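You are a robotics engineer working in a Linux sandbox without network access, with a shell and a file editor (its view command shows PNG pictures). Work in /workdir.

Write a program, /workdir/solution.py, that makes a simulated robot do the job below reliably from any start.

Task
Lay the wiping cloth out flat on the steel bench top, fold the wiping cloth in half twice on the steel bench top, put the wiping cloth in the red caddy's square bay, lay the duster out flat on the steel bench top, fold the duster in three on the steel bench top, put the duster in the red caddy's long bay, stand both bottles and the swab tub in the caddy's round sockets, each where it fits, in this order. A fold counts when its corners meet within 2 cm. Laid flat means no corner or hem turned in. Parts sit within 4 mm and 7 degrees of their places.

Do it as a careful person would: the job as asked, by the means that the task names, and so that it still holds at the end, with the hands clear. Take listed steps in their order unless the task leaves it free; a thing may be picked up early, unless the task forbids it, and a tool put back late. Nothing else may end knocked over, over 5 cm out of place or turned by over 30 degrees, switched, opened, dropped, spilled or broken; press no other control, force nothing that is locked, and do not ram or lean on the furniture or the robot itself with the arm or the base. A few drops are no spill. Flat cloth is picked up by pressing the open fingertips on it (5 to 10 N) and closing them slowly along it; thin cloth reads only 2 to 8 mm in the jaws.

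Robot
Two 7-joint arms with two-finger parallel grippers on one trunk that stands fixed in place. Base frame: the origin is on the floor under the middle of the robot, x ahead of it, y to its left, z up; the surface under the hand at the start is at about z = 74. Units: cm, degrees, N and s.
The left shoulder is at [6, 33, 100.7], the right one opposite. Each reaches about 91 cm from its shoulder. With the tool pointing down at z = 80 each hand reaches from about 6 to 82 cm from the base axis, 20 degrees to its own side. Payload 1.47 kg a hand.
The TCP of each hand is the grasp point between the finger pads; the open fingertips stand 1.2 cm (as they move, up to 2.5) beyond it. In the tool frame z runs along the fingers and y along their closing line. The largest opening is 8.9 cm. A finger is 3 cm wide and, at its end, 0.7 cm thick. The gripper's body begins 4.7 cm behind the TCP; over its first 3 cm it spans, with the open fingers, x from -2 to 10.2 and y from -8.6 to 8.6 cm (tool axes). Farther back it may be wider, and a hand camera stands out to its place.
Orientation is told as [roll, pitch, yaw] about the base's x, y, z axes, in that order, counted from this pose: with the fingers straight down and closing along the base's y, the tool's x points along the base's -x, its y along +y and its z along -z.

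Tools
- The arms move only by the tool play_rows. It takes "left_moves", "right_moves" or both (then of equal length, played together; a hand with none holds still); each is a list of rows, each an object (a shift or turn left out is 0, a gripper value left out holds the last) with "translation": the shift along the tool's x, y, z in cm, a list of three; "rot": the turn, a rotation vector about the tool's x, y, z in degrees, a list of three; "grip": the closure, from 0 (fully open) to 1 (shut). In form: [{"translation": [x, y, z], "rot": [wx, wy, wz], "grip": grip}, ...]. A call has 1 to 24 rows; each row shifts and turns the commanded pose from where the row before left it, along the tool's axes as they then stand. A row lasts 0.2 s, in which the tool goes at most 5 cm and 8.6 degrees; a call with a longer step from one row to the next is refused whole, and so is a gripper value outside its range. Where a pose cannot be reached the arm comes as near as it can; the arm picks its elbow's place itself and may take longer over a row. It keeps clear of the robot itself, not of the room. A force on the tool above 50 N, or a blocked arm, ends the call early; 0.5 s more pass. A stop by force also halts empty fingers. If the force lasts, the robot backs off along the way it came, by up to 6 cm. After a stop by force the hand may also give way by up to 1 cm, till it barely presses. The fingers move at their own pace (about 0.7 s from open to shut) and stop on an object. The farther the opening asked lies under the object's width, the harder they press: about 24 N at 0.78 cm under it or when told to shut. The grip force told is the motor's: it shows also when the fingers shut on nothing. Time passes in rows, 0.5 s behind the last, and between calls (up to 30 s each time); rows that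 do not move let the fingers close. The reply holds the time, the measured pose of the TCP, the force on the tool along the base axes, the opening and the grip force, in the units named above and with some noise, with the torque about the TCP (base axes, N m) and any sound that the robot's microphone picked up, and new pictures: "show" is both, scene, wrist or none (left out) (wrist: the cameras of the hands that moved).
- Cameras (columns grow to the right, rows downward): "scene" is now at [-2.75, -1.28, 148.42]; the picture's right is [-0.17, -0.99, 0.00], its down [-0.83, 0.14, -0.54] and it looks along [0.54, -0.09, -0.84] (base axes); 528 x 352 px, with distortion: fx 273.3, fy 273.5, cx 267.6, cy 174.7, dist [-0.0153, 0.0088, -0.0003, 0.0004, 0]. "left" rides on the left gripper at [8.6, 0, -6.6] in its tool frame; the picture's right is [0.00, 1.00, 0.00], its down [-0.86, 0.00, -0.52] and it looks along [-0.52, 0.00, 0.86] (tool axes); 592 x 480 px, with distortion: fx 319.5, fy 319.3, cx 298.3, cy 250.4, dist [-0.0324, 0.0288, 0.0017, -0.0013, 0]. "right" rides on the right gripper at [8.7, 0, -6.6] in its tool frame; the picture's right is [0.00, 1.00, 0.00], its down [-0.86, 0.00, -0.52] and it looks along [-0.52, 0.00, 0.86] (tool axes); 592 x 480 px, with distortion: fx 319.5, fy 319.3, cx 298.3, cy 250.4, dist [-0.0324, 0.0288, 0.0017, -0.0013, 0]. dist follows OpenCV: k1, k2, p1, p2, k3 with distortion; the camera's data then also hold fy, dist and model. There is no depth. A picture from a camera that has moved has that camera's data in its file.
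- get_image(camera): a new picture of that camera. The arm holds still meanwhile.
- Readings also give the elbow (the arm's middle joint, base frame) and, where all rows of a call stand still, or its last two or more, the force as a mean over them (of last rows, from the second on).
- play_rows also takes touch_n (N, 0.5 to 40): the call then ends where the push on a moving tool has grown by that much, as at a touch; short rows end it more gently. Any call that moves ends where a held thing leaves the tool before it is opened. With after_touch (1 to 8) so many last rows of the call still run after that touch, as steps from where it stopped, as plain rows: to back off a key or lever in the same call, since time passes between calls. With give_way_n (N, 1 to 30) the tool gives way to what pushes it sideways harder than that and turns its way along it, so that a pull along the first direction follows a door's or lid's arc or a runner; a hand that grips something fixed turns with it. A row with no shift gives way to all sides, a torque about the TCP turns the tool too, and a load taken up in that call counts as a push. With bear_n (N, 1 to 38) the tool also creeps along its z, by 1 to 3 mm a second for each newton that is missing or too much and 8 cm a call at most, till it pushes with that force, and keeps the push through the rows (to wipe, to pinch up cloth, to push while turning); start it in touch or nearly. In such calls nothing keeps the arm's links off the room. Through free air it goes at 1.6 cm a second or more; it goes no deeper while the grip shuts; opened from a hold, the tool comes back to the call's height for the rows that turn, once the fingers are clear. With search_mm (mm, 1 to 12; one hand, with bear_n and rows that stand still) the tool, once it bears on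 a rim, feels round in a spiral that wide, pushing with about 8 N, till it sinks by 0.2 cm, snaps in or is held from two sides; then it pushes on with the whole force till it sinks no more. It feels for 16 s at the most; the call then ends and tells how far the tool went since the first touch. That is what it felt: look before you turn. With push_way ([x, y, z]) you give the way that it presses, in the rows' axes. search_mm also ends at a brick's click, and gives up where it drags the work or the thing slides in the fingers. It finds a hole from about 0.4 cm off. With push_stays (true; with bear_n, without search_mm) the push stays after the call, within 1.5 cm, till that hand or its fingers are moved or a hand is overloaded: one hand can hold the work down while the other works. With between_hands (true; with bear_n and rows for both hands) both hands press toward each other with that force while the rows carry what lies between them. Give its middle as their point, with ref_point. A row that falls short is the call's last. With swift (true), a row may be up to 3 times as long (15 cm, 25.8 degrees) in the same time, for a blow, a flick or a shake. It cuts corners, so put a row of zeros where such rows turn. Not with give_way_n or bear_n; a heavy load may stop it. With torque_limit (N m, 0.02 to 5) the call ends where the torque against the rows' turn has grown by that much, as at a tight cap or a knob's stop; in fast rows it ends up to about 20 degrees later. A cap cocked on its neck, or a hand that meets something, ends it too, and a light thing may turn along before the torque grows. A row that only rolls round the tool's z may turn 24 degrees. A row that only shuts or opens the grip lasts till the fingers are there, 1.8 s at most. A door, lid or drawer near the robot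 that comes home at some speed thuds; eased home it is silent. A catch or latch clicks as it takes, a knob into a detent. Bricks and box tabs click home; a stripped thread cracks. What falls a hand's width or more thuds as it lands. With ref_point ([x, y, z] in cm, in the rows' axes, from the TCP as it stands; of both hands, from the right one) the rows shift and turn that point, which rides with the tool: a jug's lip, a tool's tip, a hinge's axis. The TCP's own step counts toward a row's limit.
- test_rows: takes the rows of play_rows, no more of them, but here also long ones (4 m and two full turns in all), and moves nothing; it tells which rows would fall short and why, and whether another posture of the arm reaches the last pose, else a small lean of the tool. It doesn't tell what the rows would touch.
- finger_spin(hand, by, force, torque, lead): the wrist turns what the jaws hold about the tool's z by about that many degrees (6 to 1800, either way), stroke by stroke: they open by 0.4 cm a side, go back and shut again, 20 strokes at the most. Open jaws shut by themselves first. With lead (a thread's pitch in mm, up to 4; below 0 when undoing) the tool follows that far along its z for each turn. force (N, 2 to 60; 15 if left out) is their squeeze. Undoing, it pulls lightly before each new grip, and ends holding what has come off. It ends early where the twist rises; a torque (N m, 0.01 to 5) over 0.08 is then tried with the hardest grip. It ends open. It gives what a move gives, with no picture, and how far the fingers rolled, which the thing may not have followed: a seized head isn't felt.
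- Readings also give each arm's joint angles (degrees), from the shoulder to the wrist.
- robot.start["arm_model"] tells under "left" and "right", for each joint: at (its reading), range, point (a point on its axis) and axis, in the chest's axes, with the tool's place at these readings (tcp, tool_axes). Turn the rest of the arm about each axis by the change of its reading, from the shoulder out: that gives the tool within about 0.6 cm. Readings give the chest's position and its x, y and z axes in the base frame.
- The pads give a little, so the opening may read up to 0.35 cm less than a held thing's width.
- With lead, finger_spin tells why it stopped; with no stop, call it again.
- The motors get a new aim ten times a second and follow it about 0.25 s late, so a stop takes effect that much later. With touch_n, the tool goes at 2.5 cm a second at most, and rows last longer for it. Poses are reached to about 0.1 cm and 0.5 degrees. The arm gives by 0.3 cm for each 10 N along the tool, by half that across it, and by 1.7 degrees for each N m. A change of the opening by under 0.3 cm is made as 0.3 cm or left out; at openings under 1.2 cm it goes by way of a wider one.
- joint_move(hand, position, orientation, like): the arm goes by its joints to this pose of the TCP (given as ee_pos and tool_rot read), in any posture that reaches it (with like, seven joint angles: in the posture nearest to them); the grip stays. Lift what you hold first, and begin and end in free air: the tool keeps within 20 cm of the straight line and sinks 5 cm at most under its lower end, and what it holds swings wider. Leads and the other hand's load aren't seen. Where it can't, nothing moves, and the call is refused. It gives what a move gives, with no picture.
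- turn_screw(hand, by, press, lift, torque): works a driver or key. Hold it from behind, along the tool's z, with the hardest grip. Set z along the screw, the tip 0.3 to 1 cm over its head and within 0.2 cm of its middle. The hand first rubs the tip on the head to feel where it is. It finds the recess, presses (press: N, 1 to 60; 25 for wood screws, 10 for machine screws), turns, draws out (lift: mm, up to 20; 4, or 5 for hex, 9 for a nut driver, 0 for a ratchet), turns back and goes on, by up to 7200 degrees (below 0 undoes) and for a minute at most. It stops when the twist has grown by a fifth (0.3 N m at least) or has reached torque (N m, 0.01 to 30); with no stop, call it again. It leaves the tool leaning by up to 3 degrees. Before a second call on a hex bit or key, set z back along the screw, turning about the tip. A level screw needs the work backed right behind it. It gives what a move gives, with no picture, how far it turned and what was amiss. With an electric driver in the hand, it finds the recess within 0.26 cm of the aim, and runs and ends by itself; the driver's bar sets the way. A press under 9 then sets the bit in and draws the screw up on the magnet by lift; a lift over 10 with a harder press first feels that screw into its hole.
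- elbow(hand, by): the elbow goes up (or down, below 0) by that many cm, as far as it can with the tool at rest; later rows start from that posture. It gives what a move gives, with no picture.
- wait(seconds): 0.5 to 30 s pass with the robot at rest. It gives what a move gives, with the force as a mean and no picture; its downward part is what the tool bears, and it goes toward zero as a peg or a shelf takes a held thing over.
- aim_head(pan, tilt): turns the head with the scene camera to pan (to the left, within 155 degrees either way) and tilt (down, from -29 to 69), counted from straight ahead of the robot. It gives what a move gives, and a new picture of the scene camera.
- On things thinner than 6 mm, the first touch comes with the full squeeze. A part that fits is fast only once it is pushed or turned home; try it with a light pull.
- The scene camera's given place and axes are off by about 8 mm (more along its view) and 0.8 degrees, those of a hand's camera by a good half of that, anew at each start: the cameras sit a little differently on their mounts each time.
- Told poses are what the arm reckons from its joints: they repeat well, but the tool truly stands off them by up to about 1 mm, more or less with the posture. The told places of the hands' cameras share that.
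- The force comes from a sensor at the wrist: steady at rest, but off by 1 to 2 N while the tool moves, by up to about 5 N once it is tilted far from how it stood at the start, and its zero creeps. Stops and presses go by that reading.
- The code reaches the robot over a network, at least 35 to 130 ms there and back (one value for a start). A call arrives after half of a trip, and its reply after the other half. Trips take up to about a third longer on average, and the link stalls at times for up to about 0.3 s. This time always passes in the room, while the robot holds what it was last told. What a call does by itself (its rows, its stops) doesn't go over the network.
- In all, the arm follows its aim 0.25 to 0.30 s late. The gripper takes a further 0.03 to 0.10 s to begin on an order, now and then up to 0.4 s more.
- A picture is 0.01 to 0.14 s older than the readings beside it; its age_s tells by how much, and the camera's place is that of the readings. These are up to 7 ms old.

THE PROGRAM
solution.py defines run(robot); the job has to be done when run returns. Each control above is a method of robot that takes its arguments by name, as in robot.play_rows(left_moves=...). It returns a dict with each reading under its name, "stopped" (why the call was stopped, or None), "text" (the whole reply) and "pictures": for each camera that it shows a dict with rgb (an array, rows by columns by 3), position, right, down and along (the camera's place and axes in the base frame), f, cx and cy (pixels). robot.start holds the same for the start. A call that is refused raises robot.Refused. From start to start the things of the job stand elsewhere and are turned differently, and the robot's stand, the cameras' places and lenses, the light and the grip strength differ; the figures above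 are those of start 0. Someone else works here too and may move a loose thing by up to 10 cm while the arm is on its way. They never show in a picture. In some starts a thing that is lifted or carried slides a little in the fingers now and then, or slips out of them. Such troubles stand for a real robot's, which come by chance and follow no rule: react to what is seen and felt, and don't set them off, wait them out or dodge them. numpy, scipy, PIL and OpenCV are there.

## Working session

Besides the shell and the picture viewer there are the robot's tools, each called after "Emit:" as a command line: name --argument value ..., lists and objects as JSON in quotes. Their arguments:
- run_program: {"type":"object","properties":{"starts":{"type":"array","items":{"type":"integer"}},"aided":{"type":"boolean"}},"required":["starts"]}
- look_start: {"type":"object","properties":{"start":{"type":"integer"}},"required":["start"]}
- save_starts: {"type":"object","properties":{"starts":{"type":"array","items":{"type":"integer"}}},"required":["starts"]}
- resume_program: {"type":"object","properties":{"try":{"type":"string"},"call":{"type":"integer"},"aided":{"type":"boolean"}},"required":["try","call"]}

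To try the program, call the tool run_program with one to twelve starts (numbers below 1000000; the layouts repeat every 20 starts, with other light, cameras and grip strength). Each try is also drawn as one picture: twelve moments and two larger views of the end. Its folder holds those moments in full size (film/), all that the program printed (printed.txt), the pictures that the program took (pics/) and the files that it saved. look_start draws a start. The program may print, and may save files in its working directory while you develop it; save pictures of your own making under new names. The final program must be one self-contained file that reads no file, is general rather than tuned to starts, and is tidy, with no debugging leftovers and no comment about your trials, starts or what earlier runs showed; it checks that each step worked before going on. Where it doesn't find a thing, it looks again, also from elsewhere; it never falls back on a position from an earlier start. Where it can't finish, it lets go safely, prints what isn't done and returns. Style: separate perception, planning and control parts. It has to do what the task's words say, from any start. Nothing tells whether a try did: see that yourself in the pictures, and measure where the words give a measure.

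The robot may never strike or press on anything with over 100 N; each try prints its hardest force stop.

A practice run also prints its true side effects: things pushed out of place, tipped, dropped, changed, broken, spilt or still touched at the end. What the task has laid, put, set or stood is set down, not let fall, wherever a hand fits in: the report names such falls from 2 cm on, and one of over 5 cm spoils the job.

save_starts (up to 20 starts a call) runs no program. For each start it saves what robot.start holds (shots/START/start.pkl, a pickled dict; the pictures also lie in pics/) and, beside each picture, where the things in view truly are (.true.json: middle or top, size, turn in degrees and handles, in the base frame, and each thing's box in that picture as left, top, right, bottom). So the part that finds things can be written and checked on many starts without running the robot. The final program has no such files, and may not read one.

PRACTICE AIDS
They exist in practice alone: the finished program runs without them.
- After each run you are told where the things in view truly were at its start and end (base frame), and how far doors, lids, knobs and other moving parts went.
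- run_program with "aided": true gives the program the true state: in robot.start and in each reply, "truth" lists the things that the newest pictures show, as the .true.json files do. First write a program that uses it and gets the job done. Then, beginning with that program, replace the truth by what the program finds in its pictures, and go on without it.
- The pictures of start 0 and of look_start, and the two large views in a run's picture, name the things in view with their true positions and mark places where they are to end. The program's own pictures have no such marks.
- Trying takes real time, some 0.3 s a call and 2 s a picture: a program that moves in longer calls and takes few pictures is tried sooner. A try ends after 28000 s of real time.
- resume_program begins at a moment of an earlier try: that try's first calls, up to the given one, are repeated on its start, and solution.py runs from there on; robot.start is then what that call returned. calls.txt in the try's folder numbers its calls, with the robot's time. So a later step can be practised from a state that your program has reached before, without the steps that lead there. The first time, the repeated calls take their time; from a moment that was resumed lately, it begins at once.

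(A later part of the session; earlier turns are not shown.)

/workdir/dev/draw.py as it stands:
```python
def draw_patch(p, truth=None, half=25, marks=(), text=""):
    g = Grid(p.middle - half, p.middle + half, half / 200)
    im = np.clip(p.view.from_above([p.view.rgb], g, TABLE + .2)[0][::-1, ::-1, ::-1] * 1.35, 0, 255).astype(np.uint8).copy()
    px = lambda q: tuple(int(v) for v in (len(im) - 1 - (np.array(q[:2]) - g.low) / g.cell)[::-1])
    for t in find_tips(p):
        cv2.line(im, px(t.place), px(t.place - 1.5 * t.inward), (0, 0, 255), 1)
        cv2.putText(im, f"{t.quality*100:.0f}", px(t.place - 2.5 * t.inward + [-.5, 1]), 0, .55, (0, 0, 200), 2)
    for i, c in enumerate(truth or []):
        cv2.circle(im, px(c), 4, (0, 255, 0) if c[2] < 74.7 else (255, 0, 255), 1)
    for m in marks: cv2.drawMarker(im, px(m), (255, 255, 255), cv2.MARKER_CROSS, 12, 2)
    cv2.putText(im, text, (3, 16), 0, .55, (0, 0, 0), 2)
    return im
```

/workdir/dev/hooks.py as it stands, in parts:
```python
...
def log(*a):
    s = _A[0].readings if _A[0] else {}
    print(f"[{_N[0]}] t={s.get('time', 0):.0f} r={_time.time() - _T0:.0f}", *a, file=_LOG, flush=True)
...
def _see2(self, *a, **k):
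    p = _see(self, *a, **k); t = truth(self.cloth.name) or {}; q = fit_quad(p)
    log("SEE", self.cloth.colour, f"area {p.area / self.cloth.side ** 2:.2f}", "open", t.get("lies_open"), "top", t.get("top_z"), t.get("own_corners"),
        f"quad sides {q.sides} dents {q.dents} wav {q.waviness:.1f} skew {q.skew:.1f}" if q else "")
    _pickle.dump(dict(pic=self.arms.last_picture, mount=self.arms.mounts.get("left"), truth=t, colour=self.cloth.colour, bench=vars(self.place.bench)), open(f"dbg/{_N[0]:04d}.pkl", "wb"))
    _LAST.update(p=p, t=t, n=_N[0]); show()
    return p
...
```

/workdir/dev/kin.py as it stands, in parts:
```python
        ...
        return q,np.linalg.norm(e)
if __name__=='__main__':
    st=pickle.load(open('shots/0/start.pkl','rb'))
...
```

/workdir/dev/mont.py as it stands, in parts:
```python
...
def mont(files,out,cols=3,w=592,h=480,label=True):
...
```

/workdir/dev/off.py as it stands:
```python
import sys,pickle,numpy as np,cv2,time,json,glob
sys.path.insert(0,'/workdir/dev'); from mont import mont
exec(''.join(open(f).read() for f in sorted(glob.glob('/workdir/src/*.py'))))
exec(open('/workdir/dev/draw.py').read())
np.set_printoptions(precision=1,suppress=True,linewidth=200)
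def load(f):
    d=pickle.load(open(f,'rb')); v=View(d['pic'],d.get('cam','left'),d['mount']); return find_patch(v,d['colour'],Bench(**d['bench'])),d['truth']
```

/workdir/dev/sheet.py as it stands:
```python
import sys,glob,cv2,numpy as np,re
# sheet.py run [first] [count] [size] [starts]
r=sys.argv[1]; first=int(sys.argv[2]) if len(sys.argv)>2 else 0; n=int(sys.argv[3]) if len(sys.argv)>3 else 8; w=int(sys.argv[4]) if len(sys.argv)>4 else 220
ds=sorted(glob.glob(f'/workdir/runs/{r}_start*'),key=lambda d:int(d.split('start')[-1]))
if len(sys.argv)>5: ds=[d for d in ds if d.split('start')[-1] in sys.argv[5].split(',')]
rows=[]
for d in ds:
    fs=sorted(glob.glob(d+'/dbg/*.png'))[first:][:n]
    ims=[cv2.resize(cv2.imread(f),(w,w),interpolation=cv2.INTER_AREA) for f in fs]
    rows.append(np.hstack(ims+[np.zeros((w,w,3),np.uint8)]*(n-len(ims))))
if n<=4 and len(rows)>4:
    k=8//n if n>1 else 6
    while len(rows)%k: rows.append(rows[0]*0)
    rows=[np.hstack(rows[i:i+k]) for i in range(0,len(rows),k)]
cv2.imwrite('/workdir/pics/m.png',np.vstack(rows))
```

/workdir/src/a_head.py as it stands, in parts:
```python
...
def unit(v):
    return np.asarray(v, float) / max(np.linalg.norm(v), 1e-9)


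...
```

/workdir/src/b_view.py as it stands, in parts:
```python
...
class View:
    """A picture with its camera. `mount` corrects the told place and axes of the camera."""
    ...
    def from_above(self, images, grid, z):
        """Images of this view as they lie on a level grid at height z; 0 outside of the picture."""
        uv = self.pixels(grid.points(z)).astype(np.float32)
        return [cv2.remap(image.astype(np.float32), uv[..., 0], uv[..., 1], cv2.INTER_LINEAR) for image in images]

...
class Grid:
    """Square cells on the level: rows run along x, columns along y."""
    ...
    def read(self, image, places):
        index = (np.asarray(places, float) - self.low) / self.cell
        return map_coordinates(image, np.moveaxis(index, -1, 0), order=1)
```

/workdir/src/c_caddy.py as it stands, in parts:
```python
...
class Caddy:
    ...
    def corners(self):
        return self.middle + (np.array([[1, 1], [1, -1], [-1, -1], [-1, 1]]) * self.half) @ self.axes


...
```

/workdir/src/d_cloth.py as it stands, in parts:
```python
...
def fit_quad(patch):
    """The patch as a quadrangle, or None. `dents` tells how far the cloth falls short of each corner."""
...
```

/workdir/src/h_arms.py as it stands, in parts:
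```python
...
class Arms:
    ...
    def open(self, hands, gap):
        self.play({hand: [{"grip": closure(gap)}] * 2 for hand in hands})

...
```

```bash
cd /workdir; head -30 runs/022_start0/log.txt | cut -c1-250; tail -2 runs/022_start0/log.txt | cut -c1-250; wc -l runs/022_start*/log.txt | head -12; for s in 1 2 6 7; do echo == $s; grep -E "!|follow" runs/022_start$s/log.txt | grep -v "as much as was asked;" | head -4 | cut -c1-330; done; python3 dev/sheet.py 022 1 10 170
```

```text
[24] t=30 r=28 SEE yellow area 0.22 open 0.24 top 81.1 [[55.7, 29.6, 74.5], [56.5, 20.4, 74.1], [58.2, 7.1, 74.1], [54.9, 22.5, 77.9]] 
[31] t=43 r=64 pinched | l tip [57.6 20.1 75.9] yaw 166 F [-0.2  0.  -0.1] w 0.93
[38] t=56 r=99 SEE blue area 0.33 open 0.34 top 79.9 [[28.6, 28.5, 74.2], [30.3, 18.9, 74.1], [39.1, 6.9, 74.1], [39.1, 27.9, 74.1]] 
[38] t=56 r=99 VARIANT A out
[44] t=67 r=121 pinched | l tip [38.4 23.8 75.4] yaw 170 F [ 0.1  0.  -0.1] w 0.26 | r tip [38.1  9.6 75.2] yaw 194 F [ 0.1 -0.6  0. ] w 0.26
[47] t=76 r=146    ! stopped in row 19 (left hand): the force on the tool changed by as much as was asked; the commanded pose now lies on the row's line, as far along as the tool got
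[48] t=77 r=148 taut 20.0 | l tip [40.6 12.4 94. ] yaw 191 F [ 0.7 -1.   0. ] w 0.26 | r tip [47.4 -6.4 94.1] yaw 215 F [-0.4  0.6  0.2] w 0.29
[55] t=93 r=182 SEE blue area 0.92 open 0.92 top 76.6 [[27.2, 11.3, 74.1], [38.6, -15.7, 74.1], [60.5, -3.4, 74.1], [53.9, 20.7, 74.1]] quad sides [31.1 29.1 25.9 29.2] dents [2.3 0.2 0.5 1.1] wav 0.7 skew 2.3
[55] t=93 r=182 VARIANT A out
[61] t=106 r=202 pinched | l tip [30.6  9.4 75.4] yaw 66 F [ 1.1 -1.9 -0.4] w 0.16 | r tip [ 39.7 -11.7  75.3] yaw 157 F [-0.9  1.5 -0.3] w 0.26
[62] t=106 r=205    ! stopped in row 3 (left hand): the held thing left the tool; the commanded pose is now the measured one
[62] t=106 r=205    follow: stopped in row 3 (left hand): the held thing left the tool;  goal {'left': (array([40.1, 13.6, 94. ]), 63), 'right': (array([47.9, -7.6, 94. ]), 154)} | l tip [30.6  9.6 81.1] yaw 66 F [ 0.   0.3 -0.3] w 0.0 | r tip [ 39.8
[64] t=109 r=209 taut 23.0 | l tip [30.6  9.4 81.1] yaw 66 F [ 0.1  0.2 -0.3] w 0.0 | r tip [ 39.7 -11.7  80.9] yaw 157 F [ 0.  -0.5  0.1] w 0.26
[71] t=126 r=245 SEE blue area 0.32 open 0.33 top 77.0 [[49.0, -6.0, 74.1], [36.1, -13.4, 74.1], [59.7, -6.3, 74.1], [55.8, 0.5, 74.1]] 
[71] t=126 r=245 VARIANT A out
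[79] t=145 r=302 pinched | l tip [57.6 -2.4 75.7] yaw 157 F [-1.  -0.7 -0.4] w 0.26 | r tip [ 36.8 -10.9  75.6] yaw 107 F [ 1.3  0.2 -0.2] w 0.19
[82] t=152 r=323    ! stopped in row 4 (left hand): the force on the tool changed by as much as was asked; the commanded pose now lies on the row's line, as far along as the tool got
[83] t=153 r=325 taut 22.3 | l tip [40.1 13.5 93.9] yaw 245 F [ 0.6 -1.   0. ] w 0.26 | r tip [47.8 -7.4 94. ] yaw 194 F [ 0.   0.3 -0.1] w 0.19
[90] t=168 r=363 SEE blue area 0.62 open 0.62 top 76.2 [[52.7, -8.4, 74.1], [39.0, -15.3, 74.1], [34.0, 11.0, 74.2], [41.2, 16.6, 74.3]] quad sides [27.7 21.7 28.  17.9] dents [0.9 0.  1.  0.4] wav 0.7 skew 0.0
[90] t=168 r=363 VARIANT A out
[96] t=184 r=393 pinched | l tip [39.4 12.8 75.3] yaw 158 F [ 0.4  0.  -0.3] w 0.26 | r tip [48.8 -7.  75.1] yaw 250 F [ 0.3 -0.2  0. ] w 0.0
[101] t=192 r=401 SEE blue area 0.63 open 0.63 top 75.9 [[53.1, -7.8, 74.1], [40.3, -15.4, 74.1], [34.6, 12.2, 74.3], [40.7, 17.4, 74.1]] quad sides [29.8 20.9 28.4 18. ] dents [1.2 0.  0.8 1. ] wav 0.7 skew 1.5
[101] t=192 r=401 VARIANT A out
[107] t=204 r=424 pinched | l tip [39.6 13.3 75.3] yaw 163 F [ 1.8 -2.7 -0.4] w 0.26 | r tip [48.9 -6.1 75.1] yaw 254 F [-1.2  2.3  0.1] w 0.19
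[110] t=208 r=437    ! stopped in row 4 (left hand): the force on the tool changed by as much as was asked; the commanded pose now lies on the row's line, as far along as the tool got
[111] t=209 r=439 taut 21.4 | l tip [40.4 13.  93.9] yaw 158 F [ 0.6 -1.1 -0.1] w 0.26 | r tip [47.8 -7.  94. ] yaw 248 F [-0.5  1.1  0. ] w 0.19
[118] t=225 r=477 SEE blue area 0.95 open 0.94 top 75.6 [[65.2, -4.8, 74.1], [39.8, -14.0, 75.6], [29.2, 11.7, 75.5], [54.4, 20.6, 74.1]] quad sides [29.3 29.2 29.3 29. ] dents [0.9 0.6 1.1 2.1] wav 1.2 skew 0.6
[118] t=225 r=477 VARIANT B plain
[124] t=243 r=506 pinched | l tip [62.2 -2.9 75. ] yaw 66 F [ 0.3 -0.3  0. ] w 0.0 | r tip [ 40.4 -11.6  75.3] yaw 156 F [ 0.5 -0.4  0.1] w 0.26
[130] t=252 r=516 SEE blue area 0.96 open 0.95 top 75.6 [[65.7, -5.1, 74.1], [40.2, -14.3, 74.8], [29.7, 11.4, 75.5], [55.0, 20.7, 74.1]] quad sides [29.4 29.7 29.2 28.9] dents [0.7 1.6 1.4 1.5] wav 0.9 skew 0.5
[8500] t=10795 r=27995    ! stopped in row 3 (left hand): the force on the tool changed by as much as was asked; the commanded pose now lies on the row's line, as far along as the tool got
[8501] t=10796 r=27998    ! stopped in row 3 (right hand): the force on the tool changed by as much as was asked; the commanded pose now lies on the row's line, as far along as the tool got
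   8380 runs/022_start0/log.txt
   4786 runs/022_start1/log.txt
     39 runs/022_start13/log.txt
     43 runs/022_start14/log.txt
     36 runs/022_start15/log.txt
     48 runs/022_start16/log.txt
    186 runs/022_start2/log.txt
    107 runs/022_start3/log.txt
     44 runs/022_start4/log.txt
    425 runs/022_start6/log.txt
    143 runs/022_start7/log.txt
     45 runs/022_start8/log.txt
== 1
[4853] t=6247 r=14877    ! stopped in row 16 (right hand): the held thing left the tool; the commanded pose is now the measured one
[4853] t=6247 r=14877    follow: stopped in row 16 (right hand): the held thing left the tool goal {'left': (array([40.9, 22.1, 94. ]), 239), 'right': (array([47.1,  5.2, 94. ]), 339)} | l tip [41.  22.1 94.1] yaw 239 F [ 3.7 -1.5 -0.1] w 0.2 | r tip [47.1  5.3 93.9] yaw 339 F [ 1.1  2.6 -1.3] w 0.0
[4899] t=6346 r=15082    ! stopped in row 2 (right hand): the held thing left the tool; the commanded pose is now the measured one
[4899] t=6346 r=15082    follow: stopped in row 2 (right hand): the held thing left the tool; goal {'left': (array([48.8, 20.5, 75.7]), 127), 'right': (array([46.9, -1.3, 75.7]), 214)} | l tip [48.7 20.6 75.3] yaw 127 F [ 3.6 -1.3  0.1] w 0.32 | r tip [46.7 -1.5 75.1] yaw 214 F [ 1.6  3.1 -1.7] w 0.0
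== 2
[116] t=226 r=554    ! the right forearm leant on something, up to 4 N
[303] t=500 r=1362    ! the right forearm leant on something, up to 67 N | hardest press of base, trunk or arm so far: 66 N | stops so far: 1 | stopped in row 4 (right hand): the arm was blocked (forearm on something outside); the commanded pose is now the measured one
[304] t=504 r=1364    ! hardest press of base, trunk or arm so far: 66 N | stops so far: 1
[306] t=505 r=1366    ! hardest press of base, trunk or arm so far: 66 N | stops so far: 1
== 6
== 7
```

View /workdir/pics/m.png

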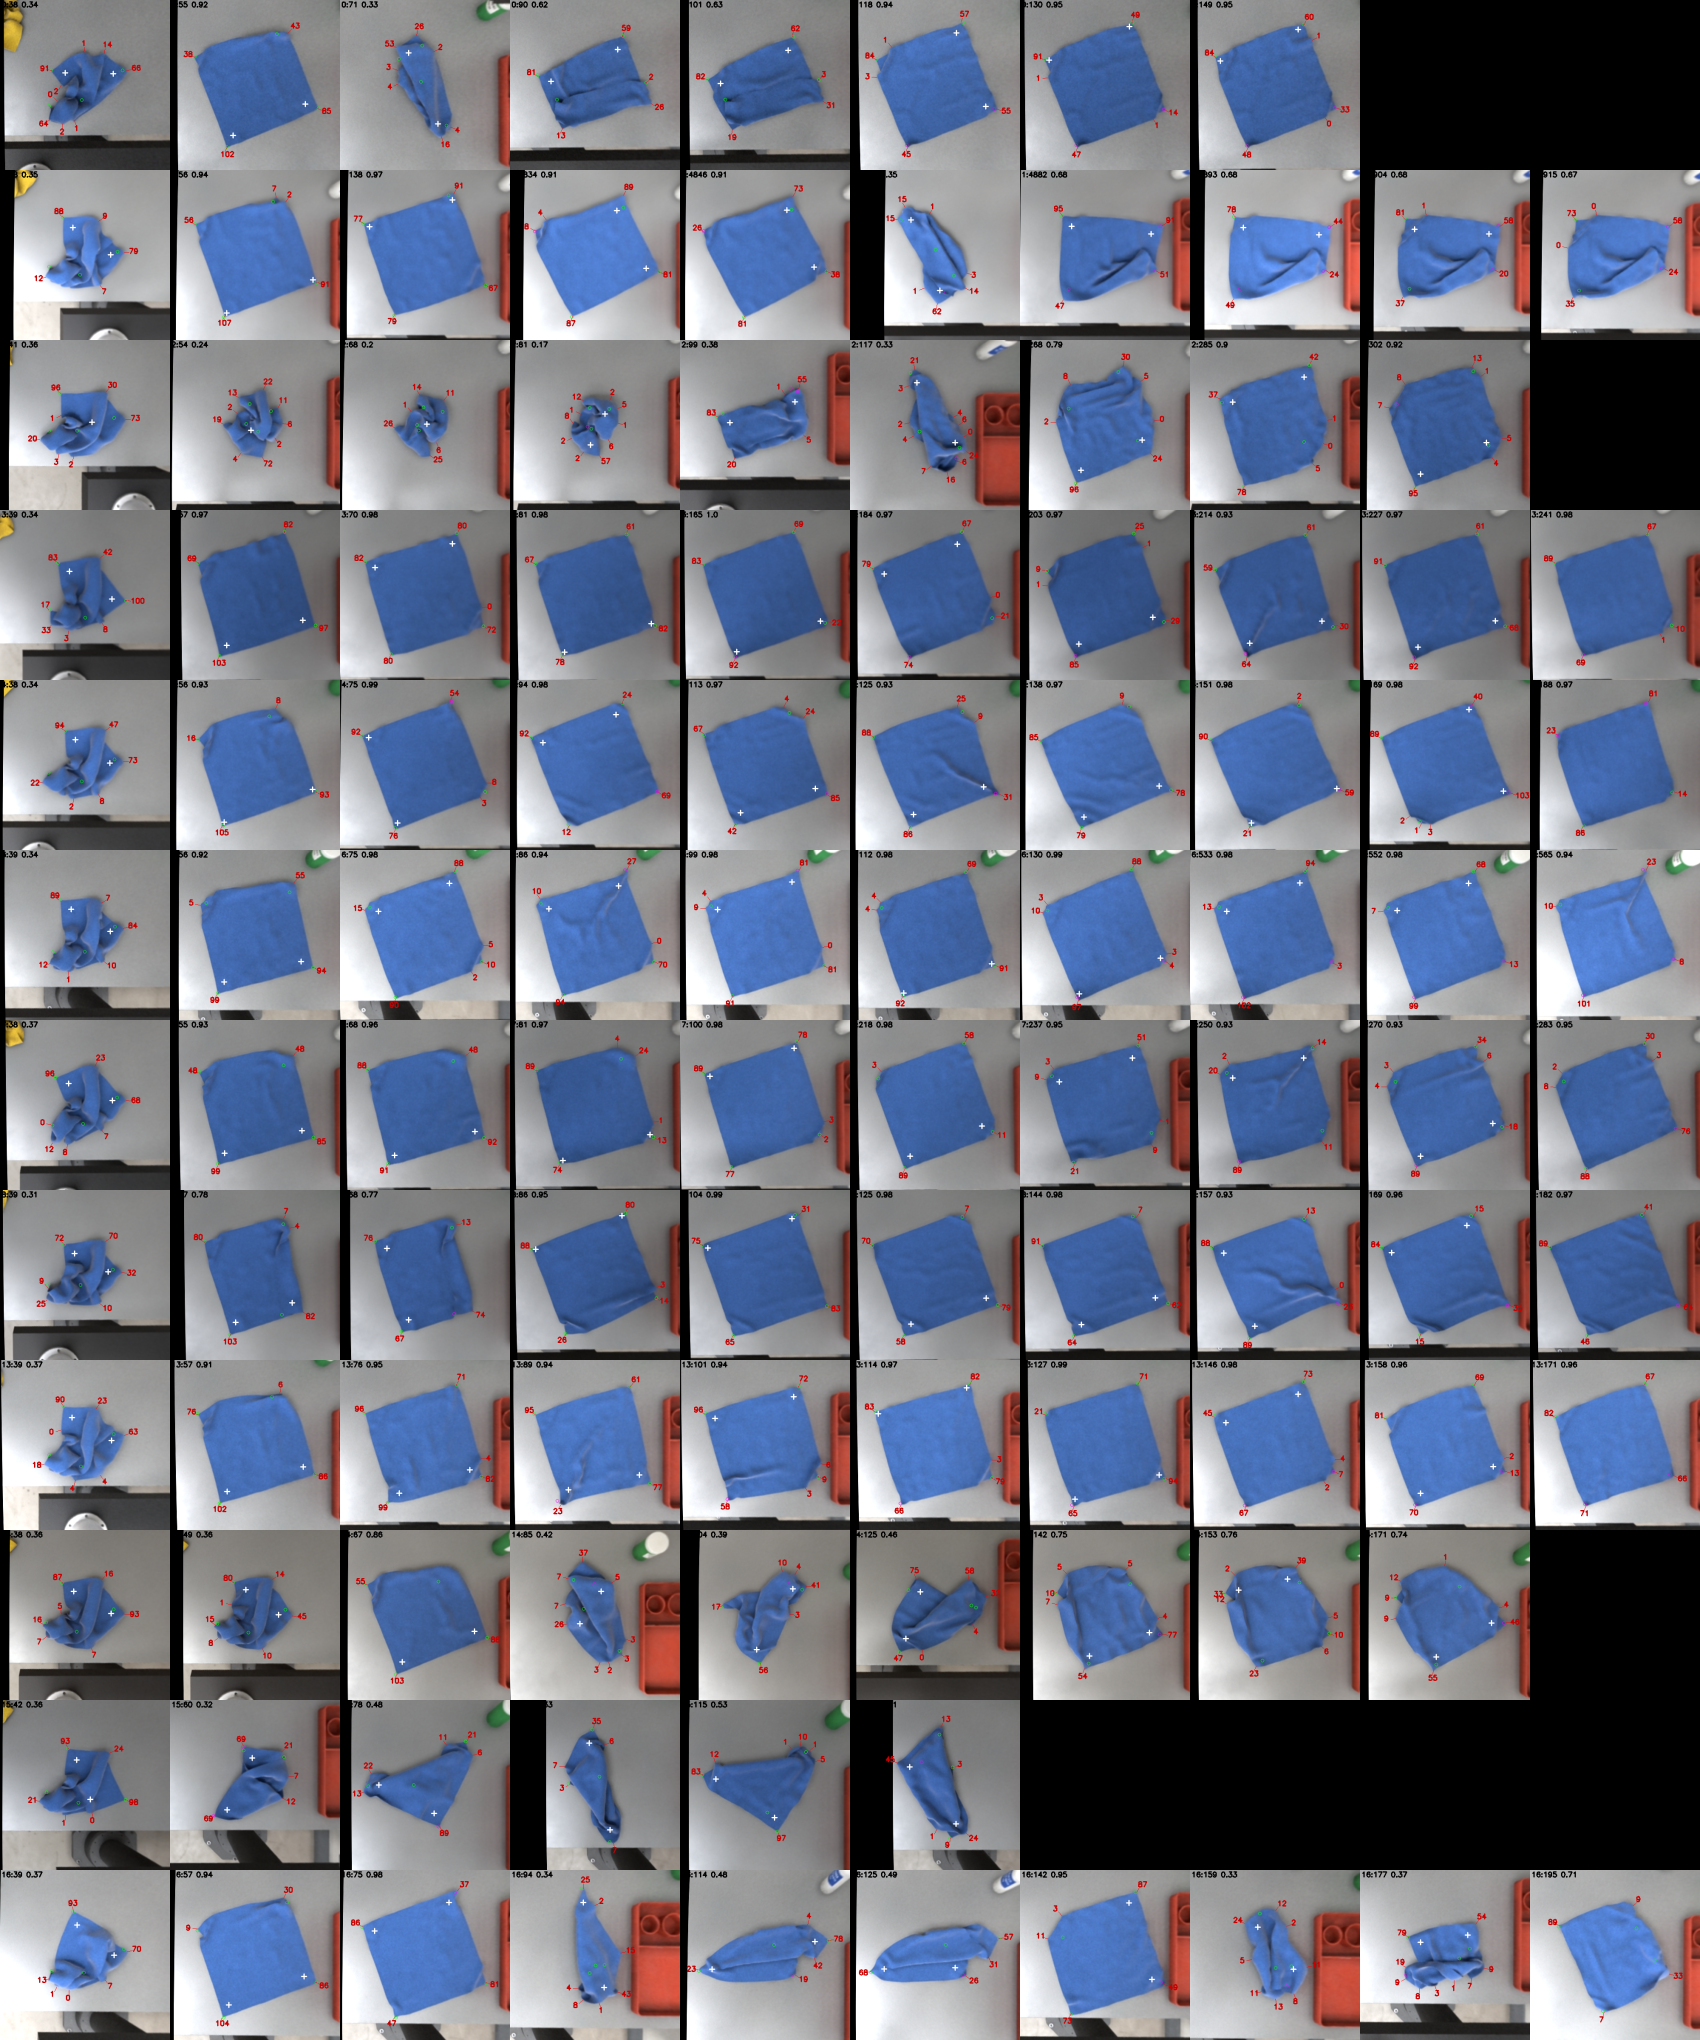

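```bash
cd /workdir; cat > dev/t.py <<'EOF'
import re,glob,numpy as np,ast
rows=[]
for d in sorted(glob.glob('runs/022_start*'),key=lambda d:int(d.split('start')[-1])):
    cur=None; prev=None
    for l in open(d+'/log.txt'):
        if 'SEE blue' in l:
            C=np.array(ast.literal_eval(re.search(r'(\[\[.*?\]\])',l).group(1))); o=float(re.search(r'open ([\d.]+)',l).group(1))
            if cur and 'w' in cur:
                idx=[int(np.argmin(np.hypot(*(prev[0][:,:2]-t).T))) for t in cur['tips']]
                m=C[:,:2].mean(0)
                diag=[np.linalg.norm(C[i,:2]-C[(i+2)%4,:2]) for i in idx]
                rows.append((cur['v'],d.split('start')[-1],prev[1],idx,cur['w'],[round(x) for x in cur['yaw']],cur.get('F'),cur.get('taut'),cur.get('lost',''),o,np.round(41.9-np.array(diag),1).tolist(),[C[i,2].item() for i in idx]))
            prev=(C,o); cur=None
        elif 'VARIANT' in l: cur={'v':l.split('VARIANT ')[1].strip()}
        elif cur and 'pinched' in l and '| r' in l:
            cur['w']=[float(x) for x in re.findall(r' w ([\d.]+)',l)]; cur['tips']=[np.array(x.split()[:2],float) for x in re.findall(r'tip \[(.*?)\]',l)]; cur['yaw']=[float(x) for x in re.findall(r'yaw (-?\d+)',l)]
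            cur['F']=round(np.hypot(*np.array(re.findall(r'F \[(.*?)\]',l)[0].split()[:2],float)).item(),1)
        elif cur and 'taut' in l: cur['taut']=float(l.split('taut ')[1].split()[0])
        elif cur and 'left the tool' in l and 'follow' not in l: cur['lost']='LOST'+('L' if '(left' in l else 'R')
for r in sorted(rows,key=lambda r:r[0]):
    if r[2]>.85: print(*r)
print()
for r in rows:
    if r[2]<=.85 and r[2]<.38: print(*r)
EOF
python3 dev/t.py
```

```text
A high 3 0.97 [0, 1] [0.0, 0.24] [62, 151] 0.1 None  0.98 [1.3, 2.3] [74.3, 74.1]
A out 0 0.92 [0, 1] [0.16, 0.26] [66, 157] 2.2 23.0 LOSTL 0.33 [31.2, 17.8] [74.1, 74.1]
A out 14 0.86 [0, 1] [0.11, 0.22] [64, 159] 2.7 22.3 LOSTL 0.42 [33.9, 17.0] [74.1, 74.1]
A out 16 0.95 [0, 3] [0.16, 0.16] [63, 153] 3.0 22.4 LOSTL 0.33 [35.6, 23.8] [74.4, 74.6]
A plain 7 0.93 [3, 2] [0.2, 0.2] [148, 239] 0.5 22.1  0.93 [7.8, 3.0] [74.2, 74.1]
A plain 8 0.93 [2, 3] [0.0, 0.28] [157, 248] 0.3 None  0.96 [1.3, 4.0] [74.1, 74.1]
A plain 13 0.94 [0, 1] [0.0, 0.23] [240, 147] 0.7 None  0.94 [2.7, 3.6] [75.1, 74.2]
A reverse 3 0.93 [0, 1] [0.0, 0.28] [63, 151] 0.4 None LOSTL 0.97 [1.2, 2.2] [75.4, 74.1]
A reverse 4 0.93 [3, 0] [0.27, 0.07] [67, 155] 0.2 None  0.97 [3.7, 0.9] [74.1, 74.5]
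A reverse 6 0.94 [3, 2] [0.22, 0.0] [151, 243] 0.1 None  0.98 [4.3, 0.2] [74.1, 74.7]
A reverse 7 0.93 [0, 1] [0.0, 0.24] [59, 150] 0.1 None  0.96 [6.0, 2.3] [74.4, 74.1]
B high 3 0.97 [0, 1] [0.0, 0.2] [63, 152] 0.1 None  0.98 [1.7, 2.8] [74.8, 74.1]
B high 4 0.97 [3, 0] [0.24, 0.0] [69, 158] 0.2 None  0.98 [3.4, 1.5] [74.1, 75.2]
B high 6 0.98 [3, 2] [0.3, 0.0] [152, 242] 0.1 None  0.98 [4.7, 0.9] [74.1, 74.5]
B high 7 0.96 [0, 1] [0.0, 0.24] [59, 151] 0.1 None  0.97 [6.4, 2.2] [74.4, 74.1]
B out 3 0.98 [3, 2] [0.24, 0.0] [151, 241] 0.3 None  0.98 [2.4, 1.8] [74.1, 74.1]
B plain 0 0.94 [0, 1] [0.0, 0.26] [66, 156] 0.4 None  0.95 [2.3, 3.9] [74.1, 74.8]
B reverse 7 0.93 [0, 1] [0.0, 0.27] [65, 158] 0.7 None  0.95 [1.5, 6.3] [74.6, 74.7]
B reverse 8 0.96 [2, 1] [0.0, 0.2] [157, 245] 0.5 None  0.97 [0.5, 2.8] [74.1, 74.1]
B reverse 13 0.94 [3, 2] [0.23, 0.0] [152, 239] 0.4 None  0.97 [2.1, 1.2] [74.1, 74.1]
C high 13 0.97 [3, 2] [0.23, 0.0] [151, 240] 0.5 None  0.99 [2.2, 1.3] [74.1, 74.1]
C out 4 0.98 [3, 0] [0.27, 0.17] [69, 158] 0.1 27.8  0.98 [4.4, 1.3] [74.1, 75.7]
C out 6 0.98 [0, 1] [0.15, 0.22] [62, 153] 2.7 26.7  0.99 [1.1, 4.5] [76.1, 74.8]
C out 7 0.97 [0, 1] [0.41, 0.27] [60, 151] 4.6 26.6  0.98 [0.5, 3.5] [74.5, 74.1]
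C out 8 0.95 [2, 1] [0.2, 0.2] [157, 246] 3.3 26.7  0.99 [1.1, 2.0] [74.2, 74.1]
C plain 3 0.98 [0, 1] [0.2, 0.2] [63, 153] 6.0 25.8  1.0 [1.4, 2.2] [74.8, 74.1]
C plain 4 0.93 [0, 1] [0.17, 0.24] [63, 155] 0.1 28.7  0.99 [1.2, 2.2] [74.4, 74.1]
C reverse 0 0.95 [3, 0] [0.19, 0.19] [156, 247] 2.7 25.3  0.95 [3.7, 2.5] [74.1, 74.1]
C reverse 1 0.94 [0, 1] [0.2, 0.24] [244, 156] 6.6 26.1  0.97 [3.1, 1.6] [74.1, 74.1]
D high 1 0.97 [3, 2] [0.28, 0.28] [153, 243] 9.5 27.1  0.91 [3.4, 6.3] [74.7, 74.1]
D out 13 0.99 [0, 1] [0.27, 0.27] [242, 152] 6.7 24.8  0.98 [1.6, 3.2] [75.1, 74.7]
D plain 4 0.98 [1, 0] [0.27, 0.24] [66, 156] 4.9 25.0  0.97 [4.3, 1.5] [74.9, 75.8]
D plain 6 0.99 [0, 1] [0.18, 0.3] [68, 157] 6.6 24.7  0.98 [0.6, 5.1] [74.9, 74.9]
D plain 7 0.98 [3, 2] [0.24, 0.2] [152, 242] 5.3 24.8  0.98 [4.8, 1.3] [74.1, 74.1]
D plain 8 0.99 [2, 1] [0.24, 0.32] [155, 244] 4.6 25.0  0.98 [1.1, 2.9] [74.1, 74.1]
D reverse 3 1.0 [0, 1] [0.2, 0.24] [64, 155] 3.8 25.5  0.97 [2.1, 3.8] [75.4, 74.1]
D reverse 4 0.99 [3, 0] [0.24, 0.2] [155, 245] 4.6 25.3  0.98 [2.7, 1.6] [74.1, 74.7]
E high 3 0.97 [3, 2] [0.24, 0.2] [157, 247] 1.1 21.5  0.97 [4.5, 2.1] [74.1, 74.1]
E high 4 0.98 [2, 1] [0.2, 0.24] [157, 247] 0.6 21.5  0.97 [1.9, 5.5] [74.1, 74.1]
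E high 6 0.92 [0, 1] [0.15, 0.22] [58, 149] 0.6 22.2  0.98 [0.8, 5.4] [74.4, 74.1]
E out 1 0.91 [2, 1] [0.08, 0.24] [63, 164] 4.1 None  0.91 [7.2, 3.9] [74.6, 74.5]
E out 2 0.9 [3, 2] [0.23, 0.19] [151, 240] 0.4 21.7  0.92 [12.3, 3.7] [74.8, 74.1]
E plain 13 0.98 [3, 2] [0.23, 0.0] [155, 245] 0.9 None  0.96 [4.2, 2.5] [74.1, 74.1]
E plain 16 0.94 [0, 1] [0.11, 0.19] [243, 155] 0.4 23.1  0.98 [1.2, 2.0] [74.1, 74.1]
E reverse 6 0.98 [3, 2] [0.22, 0.22] [155, 244] 1.6 21.6  0.98 [4.7, 1.0] [74.1, 74.6]
E reverse 7 0.98 [0, 1] [0.14, 0.2] [65, 156] 0.3 23.2  0.95 [2.6, 8.3] [74.2, 74.1]
E reverse 8 0.98 [3, 0] [0.2, 0.2] [65, 155] 1.7 21.5  0.98 [2.6, 1.2] [74.1, 74.2]
E reverse 13 0.91 [0, 1] [0.12, 0.23] [240, 153] 0.4 23.6  0.95 [1.7, 2.7] [74.2, 74.2]
F high 6 0.98 [3, 2] [0.0, 0.22] [244, 155] 0.9 None  0.94 [5.1, 1.0] [74.1, 75.2]
F high 7 0.95 [3, 2] [0.0, 0.2] [242, 150] 0.1 None  0.93 [9.0, 2.1] [74.1, 74.3]
F high 8 0.98 [3, 0] [0.0, 0.24] [155, 245] 0.1 None  0.93 [3.2, 1.4] [74.1, 75.1]
F high 13 0.95 [0, 1] [0.23, 0.0] [152, 241] 0.9 None  0.94 [2.1, 2.3] [75.7, 74.3]
F out 3 0.97 [0, 1] [0.24, 0.0] [153, 245] 0.1 None  0.93 [2.7, 3.3] [76.5, 74.1]
F out 4 0.97 [3, 0] [0.0, 0.24] [154, 244] 0.1 None  0.93 [4.8, 2.3] [74.1, 76.2]
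F out 6 0.98 [3, 2] [0.0, 0.22] [244, 155] 0.2 None  0.94 [4.5, 1.0] [74.1, 75.2]
F plain 1 0.91 [2, 1] [0.2, 0.2] [155, 255] 2.8 17.7 LOSTR 0.35 [19.3, 29.2] [74.1, 74.1]
F reverse 13 0.96 [0, 1] [0.23, 0.0] [154, 245] 1.2 None  0.96 [2.4, 4.0] [75.7, 75.9]
F reverse 16 0.98 [3, 2] [0.11, 0.19] [244, 155] 1.7 23.9 LOSTL 0.34 [39.3, 17.0] [74.1, 74.6]

A out 0 0.34 [3, 2] [0.26, 0.26] [170, 194] 0.1 20.0  0.92 [2.4, 5.5] [74.1, 74.1]
A out 0 0.33 [3, 1] [0.26, 0.19] [157, 107] 1.2 22.3  0.62 [9.9, 9.9] [74.3, 74.1]
A out 1 0.35 [3, 2] [0.24, 0.28] [135, 187] 0.2 20.6  0.94 [2.2, 4.9] [74.1, 74.1]
A out 1 0.35 [2, 3] [0.2, 0.24] [178, 259] 3.5 22.5  0.68 [9.3, 10.6] [74.9, 75.7]
A out 2 0.17 [1, 2] [0.23, 0.27] [309, 204] 0.6 16.2  0.38 [20.7, 16.9] [74.2, 75.4]
A out 2 0.33 [3, 2] [0.65, 0.72] [99, 141] 5.6 19.5  0.79 [19.5, 6.9] [74.2, 74.4]
A out 3 0.34 [3, 2] [0.24, 0.2] [143, 174] 0.4 21.3  0.97 [2.9, 0.8] [74.1, 74.2]
A out 4 0.34 [3, 2] [0.24, 0.27] [141, 185] 0.1 18.1  0.93 [3.9, 6.9] [74.1, 74.1]
A out 6 0.34 [3, 2] [0.3, 0.15] [142, 194] 0.2 19.8  0.92 [5.3, 5.5] [74.1, 74.5]
A out 7 0.37 [3, 2] [0.24, 0.2] [155, 178] 0.0 18.3  0.93 [3.3, 7.1] [74.1, 74.1]
A out 8 0.31 [3, 2] [0.24, 0.28] [138, 176] 0.2 18.6  0.78 [10.7, 5.8] [74.1, 74.1]
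A out 13 0.37 [3, 2] [0.23, 0.2] [127, 202] 0.2 18.4  0.91 [3.1, 6.8] [74.1, 74.1]
A out 14 0.36 [3, 2] [0.22, 0.0] [141, 176] 0.4 None  0.36 [26.5, 21.6] [74.1, 74.1]
A out 14 0.36 [3, 2] [0.22, 0.18] [151, 174] 0.4 17.1  0.86 [3.0, 11.9] [74.1, 74.3]
A out 15 0.36 [3, 1] [0.24, 0.24] [124, 278] 0.5 14.1  0.32 [19.9, 19.9] [75.0, 74.8]
A out 15 0.32 [3, 0] [0.27, 0.24] [205, 125] 0.7 29.2  0.48 [10.4, 27.7] [74.1, 75.0]
A out 15 0.33 [1, 3] [0.24, 0.32] [75, 104] 0.3 27.6  0.53 [10.6, 10.6] [74.6, 74.1]
A out 16 0.37 [3, 2] [0.24, 0.16] [105, 194] 0.0 20.2  0.94 [3.7, 3.2] [74.1, 74.1]
A out 16 0.34 [2, 0] [0.19, 0.41] [88, 161] 2.1 25.5  0.48 [2.8, 2.8] [74.1, 74.1]
A out 16 0.33 [3, 1] [0.19, 0.19] [164, 190] 0.0 18.4  0.37 [21.5, 21.5] [75.8, 74.1]
A out 16 0.37 [0, 1] [0.11, 0.24] [156, 234] 0.1 14.8  0.71 [12.0, 15.6] [74.1, 74.1]
```

```bash
cd /workdir; cat > dev/corners.py <<'EOF'
exec(open('dev/off.py').read())
def corner_crops(f,label='',size=200):
    d=pickle.load(open(f,'rb')); v=View(d['pic'],d.get('cam','left'),d['mount']); C=np.array(d['truth']['own_corners']); out=[]
    m=C[:,:2].mean(0)
    for i,c in enumerate(C):
        c0=c[:2]+2*unit(m-c[:2]); g=Grid(c0-6,c0+6,12/size)
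        im=v.from_above([v.rgb],g,74.2)[0][::-1,::-1,::-1]; gray=im[...,0] if d['colour']=='blue' else im[...,2]
        med=np.median(gray); im=np.clip((im-med)*2.2+150+(im.mean(2,keepdims=True)-im)*0.5,0,255).astype(np.uint8).copy()[:size,:size]
        px=tuple(int(x) for x in (size-1-(c[:2]-g.low)/g.cell)[::-1]); cv2.circle(im,px,3,(0,0,255),1)
        cv2.putText(im,f"{label} c{i} z{c[2]-74:.1f}",(2,14),0,.45,(0,0,255),1); out.append(im)
    return out
if __name__=='__main__':
    ims=[]
    for a in sys.argv[2:]:
        s,n=a.split(':'); ims+=corner_crops(f'runs/{sys.argv[1]}_start{s}/dbg/{int(n):04d}.pkl',a)
    mont(ims,'pics/m.png',8,200,200)
EOF
python3 dev/corners.py 022 3:165 4:75 8:104 6:130 7:100 13:127 4:169 8:125 3:57 16:75
```

```text
(no output)
```

View /workdir/pics/m.png

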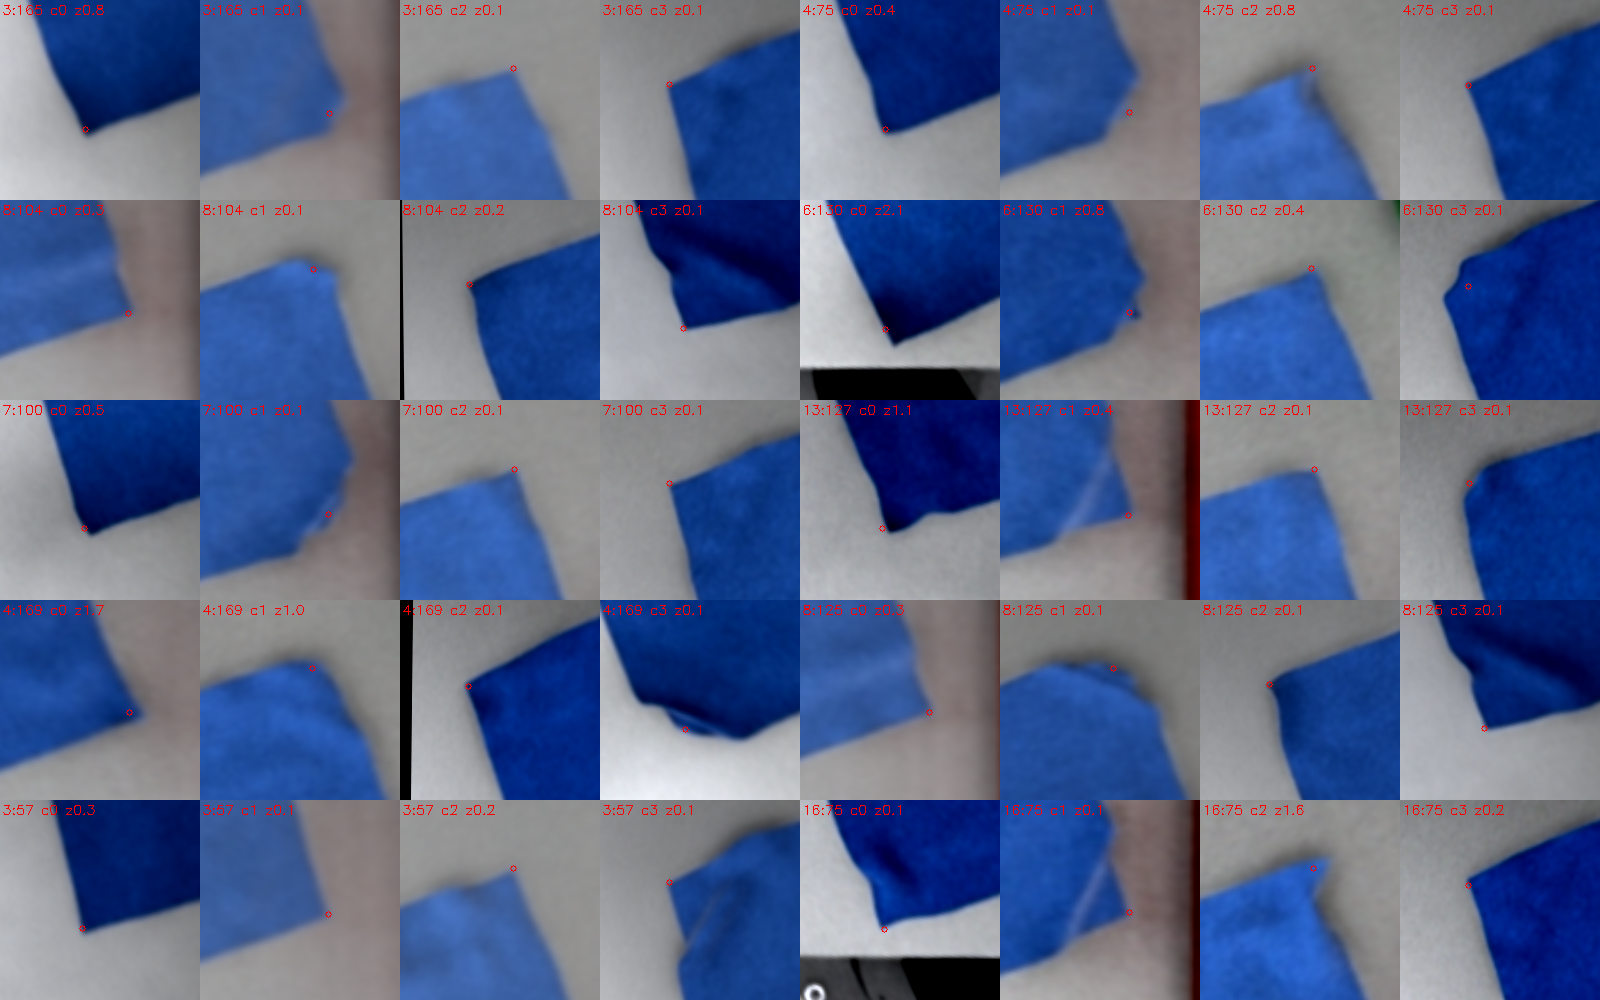

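```bash
cd /workdir; cat > dev/t.py <<'EOF'
exec(open('dev/off.py').read())
import re,ast
def deficits(f):
    p,t=load(f); q=fit_quad(p)
    if q is None or t['lies_open']<.88: return None
    C=np.array(t['own_corners']); out=[]
    for c in C:
        k=np.argmin(np.hypot(*(q.corners-c[:2]).T)); out.append(round(float((c[:2]-q.corners[k])@unit(q.middle-q.corners[k])),1))
    return out,C,q
R=[]
for d in sorted(glob.glob('runs/022_start*'),key=lambda d:int(d.split('start')[-1])):
    cur=None; prev=None
    for l in open(d+'/log.txt'):
        if 'SEE blue' in l:
            n=int(l[1:l.index(']')]); now=deficits(f'{d}/dbg/{n:04d}.pkl'); C=np.array(ast.literal_eval(re.search(r'(\[\[.*?\]\])',l).group(1)))
            if cur and 'w' in cur and now:
                idx=[int(np.argmin(np.hypot(*(pC[:,:2]-t).T))) for t in cur['tips']]
                for i in (1,3):
                    R.append((cur['v'] if i in idx else ('trail' if min(cur['w'])>.09 else 'none'),prev[0][i] if prev else None,now[0][i],cur['w'][idx.index(i)] if i in idx else None))
            prev=now; pC=C; cur=None
        elif 'VARIANT' in l: cur={'v':l.split('VARIANT ')[1].strip()}
        elif cur and 'pinched' in l and '| r' in l:
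            cur['w']=[float(x) for x in re.findall(r' w ([\d.]+)',l)]; cur['tips']=[np.array(x.split()[:2],float) for x in re.findall(r'tip \[(.*?)\]',l)]
for k in sorted({r[0] for r in R}):
    if k!='none': print(k,[(r[1],r[2]) for r in R if r[0]==k])
EOF
python3 dev/t.py
```

```text
A high [(0.2, 1.2)]
A out [(None, 2.2), (None, 2.1), (None, 1.7), (None, 9.4), (None, 1.6), (None, 2.6), (None, 4.1), (None, 2.0), (None, 2.0), (None, 2.1), (None, 3.0), (None, 2.0)]
A plain [(3.2, 4.8), (0.4, 2.0), (0.2, 2.9)]
A reverse [(0.4, 0.4), (0.4, 0.8), (1.7, 2.8), (0.2, 0.3)]
B high [(0.4, 1.9), (0.8, 1.5), (2.8, 3.2), (0.3, 1.2)]
B out [(0.8, 1.4)]
B plain [(1.4, 1.8)]
B reverse [(2.4, 1.1), (2.0, 1.2), (0.6, 0.4)]
C high [(0.4, 1.5)]
C out [(1.5, 2.7), (1.1, 1.6), (1.2, 2.6), (0.1, 1.2)]
C plain [(0.7, 1.3), (0.6, 1.5)]
C reverse [(1.4, 1.2), (0.3, 0.7)]
D high [(0.6, 2.9)]
D out [(0.7, 2.0)]
D plain [(1.8, 2.1), (1.6, 2.1), (0.6, 2.8), (1.2, 2.2)]
D reverse [(1.3, 2.5), (0.9, 1.7)]
E high [(0.9, 2.6), (1.0, 4.4), (0.2, 2.4)]
E out [(0.4, 1.5), (2.7, 5.2)]
E plain [(1.1, 1.4), (0.2, 1.1)]
E reverse [(2.6, 2.7), (2.0, 5.0), (0.8, 0.7), (0.6, 1.4)]
F high [(2.7, 2.3), (3.1, 3.2), (0.7, 0.4), (1.4, 0.2)]
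F out [(1.4, 0.4), (1.1, 0.4), (3.0, 1.7)]
F reverse [(2.1, 2.0)]
trail [(None, 0.2), (None, 1.4), (1.8, 1.6), (None, 0.3), (1.7, 0.6), (0.7, 0.4), (None, 2.7), (9.4, 5.7), (None, 0.2), (1.4, 0.9), (0.9, 0.9), (2.5, 1.4), (None, 0.6), (2.6, 0.9), (1.5, 1.0), (1.7, 1.1), (2.1, 1.8), (2.7, 2.0), (None, 0.2), (4.1, 3.0), (3.2, 2.6), (2.6, 2.6), (2.1, 2.0), (None, 0.2), (0.9, 0.6), (2.6, 2.0), (2.8, 3.1), (4.4, 2.4), (None, 0.1), (2.0, 0.8), (0.8, 0.8), (2.2, 2.0), (None, 0.6), (2.1, 0.7), (1.5, 1.1), (None, 0.2), (3.0, 0.9), (None, 7.4)]
```

```bash
cd /workdir; sed -n '296,306p' runs/022_start2/calls.txt | cut -c1-260; grep -v "as much as" runs/022_start2/log.txt | tail -9 | cut -c1-330;  grep -n -B3 -A2 "up to 4 N" runs/022_start2/log.txt | cut -c1-250; ls runs/022_start2/pics | tail -4; du -sh runs
```

```text
296 484.5 s play_rows
297 489.3 s play_rows
298 491.4 s play_rows
299 492.6 s play_rows
300 494.4 s play_rows
301 497.6 s play_rows
302 497.6 s get_image
303 500.4 s play_rows
304 503.6 s play_rows
305 503.6 s get_image
306 504.9 s play_rows
[309] t=515 r=1384    ! hardest press of base, trunk or arm so far: 66 N | stops so far: 2, the hardest at 50 N
[309] t=515 r=1384 pinched | l tip [31.4 31.1 75.7] yaw 154 F [-0.2 -0.2 -0.7] w 0.23 | r tip [40.5 12.1 75.6] yaw 246 F [-0.4  0.4 -0.4] w 0.08
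[310] t=516 r=1386    ! hardest press of base, trunk or arm so far: 66 N | stops so far: 2, the hardest at 50 N
[311] t=517 r=1387    ! hardest press of base, trunk or arm so far: 66 N | stops so far: 2, the hardest at 50 N
[312] t=518 r=1388    ! hardest press of base, trunk or arm so far: 66 N | stops so far: 2, the hardest at 50 N
[313] t=520 r=1389    ! hardest press of base, trunk or arm so far: 66 N | stops so far: 2, the hardest at 50 N
[314] t=524 r=1391    ! the right forearm leant on something, up to 32 N | hardest press of base, trunk or arm so far: 66 N | stops so far: 3, the hardest at 50 N | stopped in row 11 (right hand): the arm was blocked (forearm on something outside); the commanded pose is now the measu
[314] t=524 r=1391    follow: stopped in row 11 (right hand): the arm was blocked (forearm goal {'left': (array([ 46.1,  32. , 115. ]), 270), 'right': (array([ 36., -25.,  98.]), 180)} | l tip [ 44.7  32.  112.7] yaw 270 F [ 0.2 -0.1 -0.7] w 8.89 | r tip [ 36.6 -21.5  97.3] yaw 180 F [-0.4  0.3 -0.7] w 8.89
[314] t=524 r=1391 TROUBLE stopped in row 11 (right hand): the arm was blocked (forearm on something outside); the commanded pose is now the measured one
20-[108] t=207 r=511    ! stopped in row 8 (left hand): the force on the tool changed by as much as was asked; the commanded pose now lies on the row's line, as far along as the tool got
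21-[109] t=208 r=515    ! stopped in row 4 (left hand): the force on the tool changed by as much as was asked; the commanded pose now lies on the row's line, as far along as the tool got
22-[110] t=209 r=517 taut 22.1 | l tip [40.2 34.2 94. ] yaw 158 F [-0.3  0.   0. ] w 0.0 | r tip [47.7 13.4 94. ] yaw 257 F [-0.1  0.1 -0.4] w 0.23
23:[116] t=226 r=554    ! the right forearm leant on something, up to 4 N
24-[117] t=226 r=554 SEE blue area 0.32 open 0.33 top 78.9 [[45.5, 17.8, 74.1], [37.6, 6.9, 74.8], [40.8, 6.0, 74.3], [62.8, 20.4, 74.1]] 
25-[117] t=226 r=554 VARIANT A out
343_left.json
343_left.png
347_left.json
347_left.png
624M	runs
```

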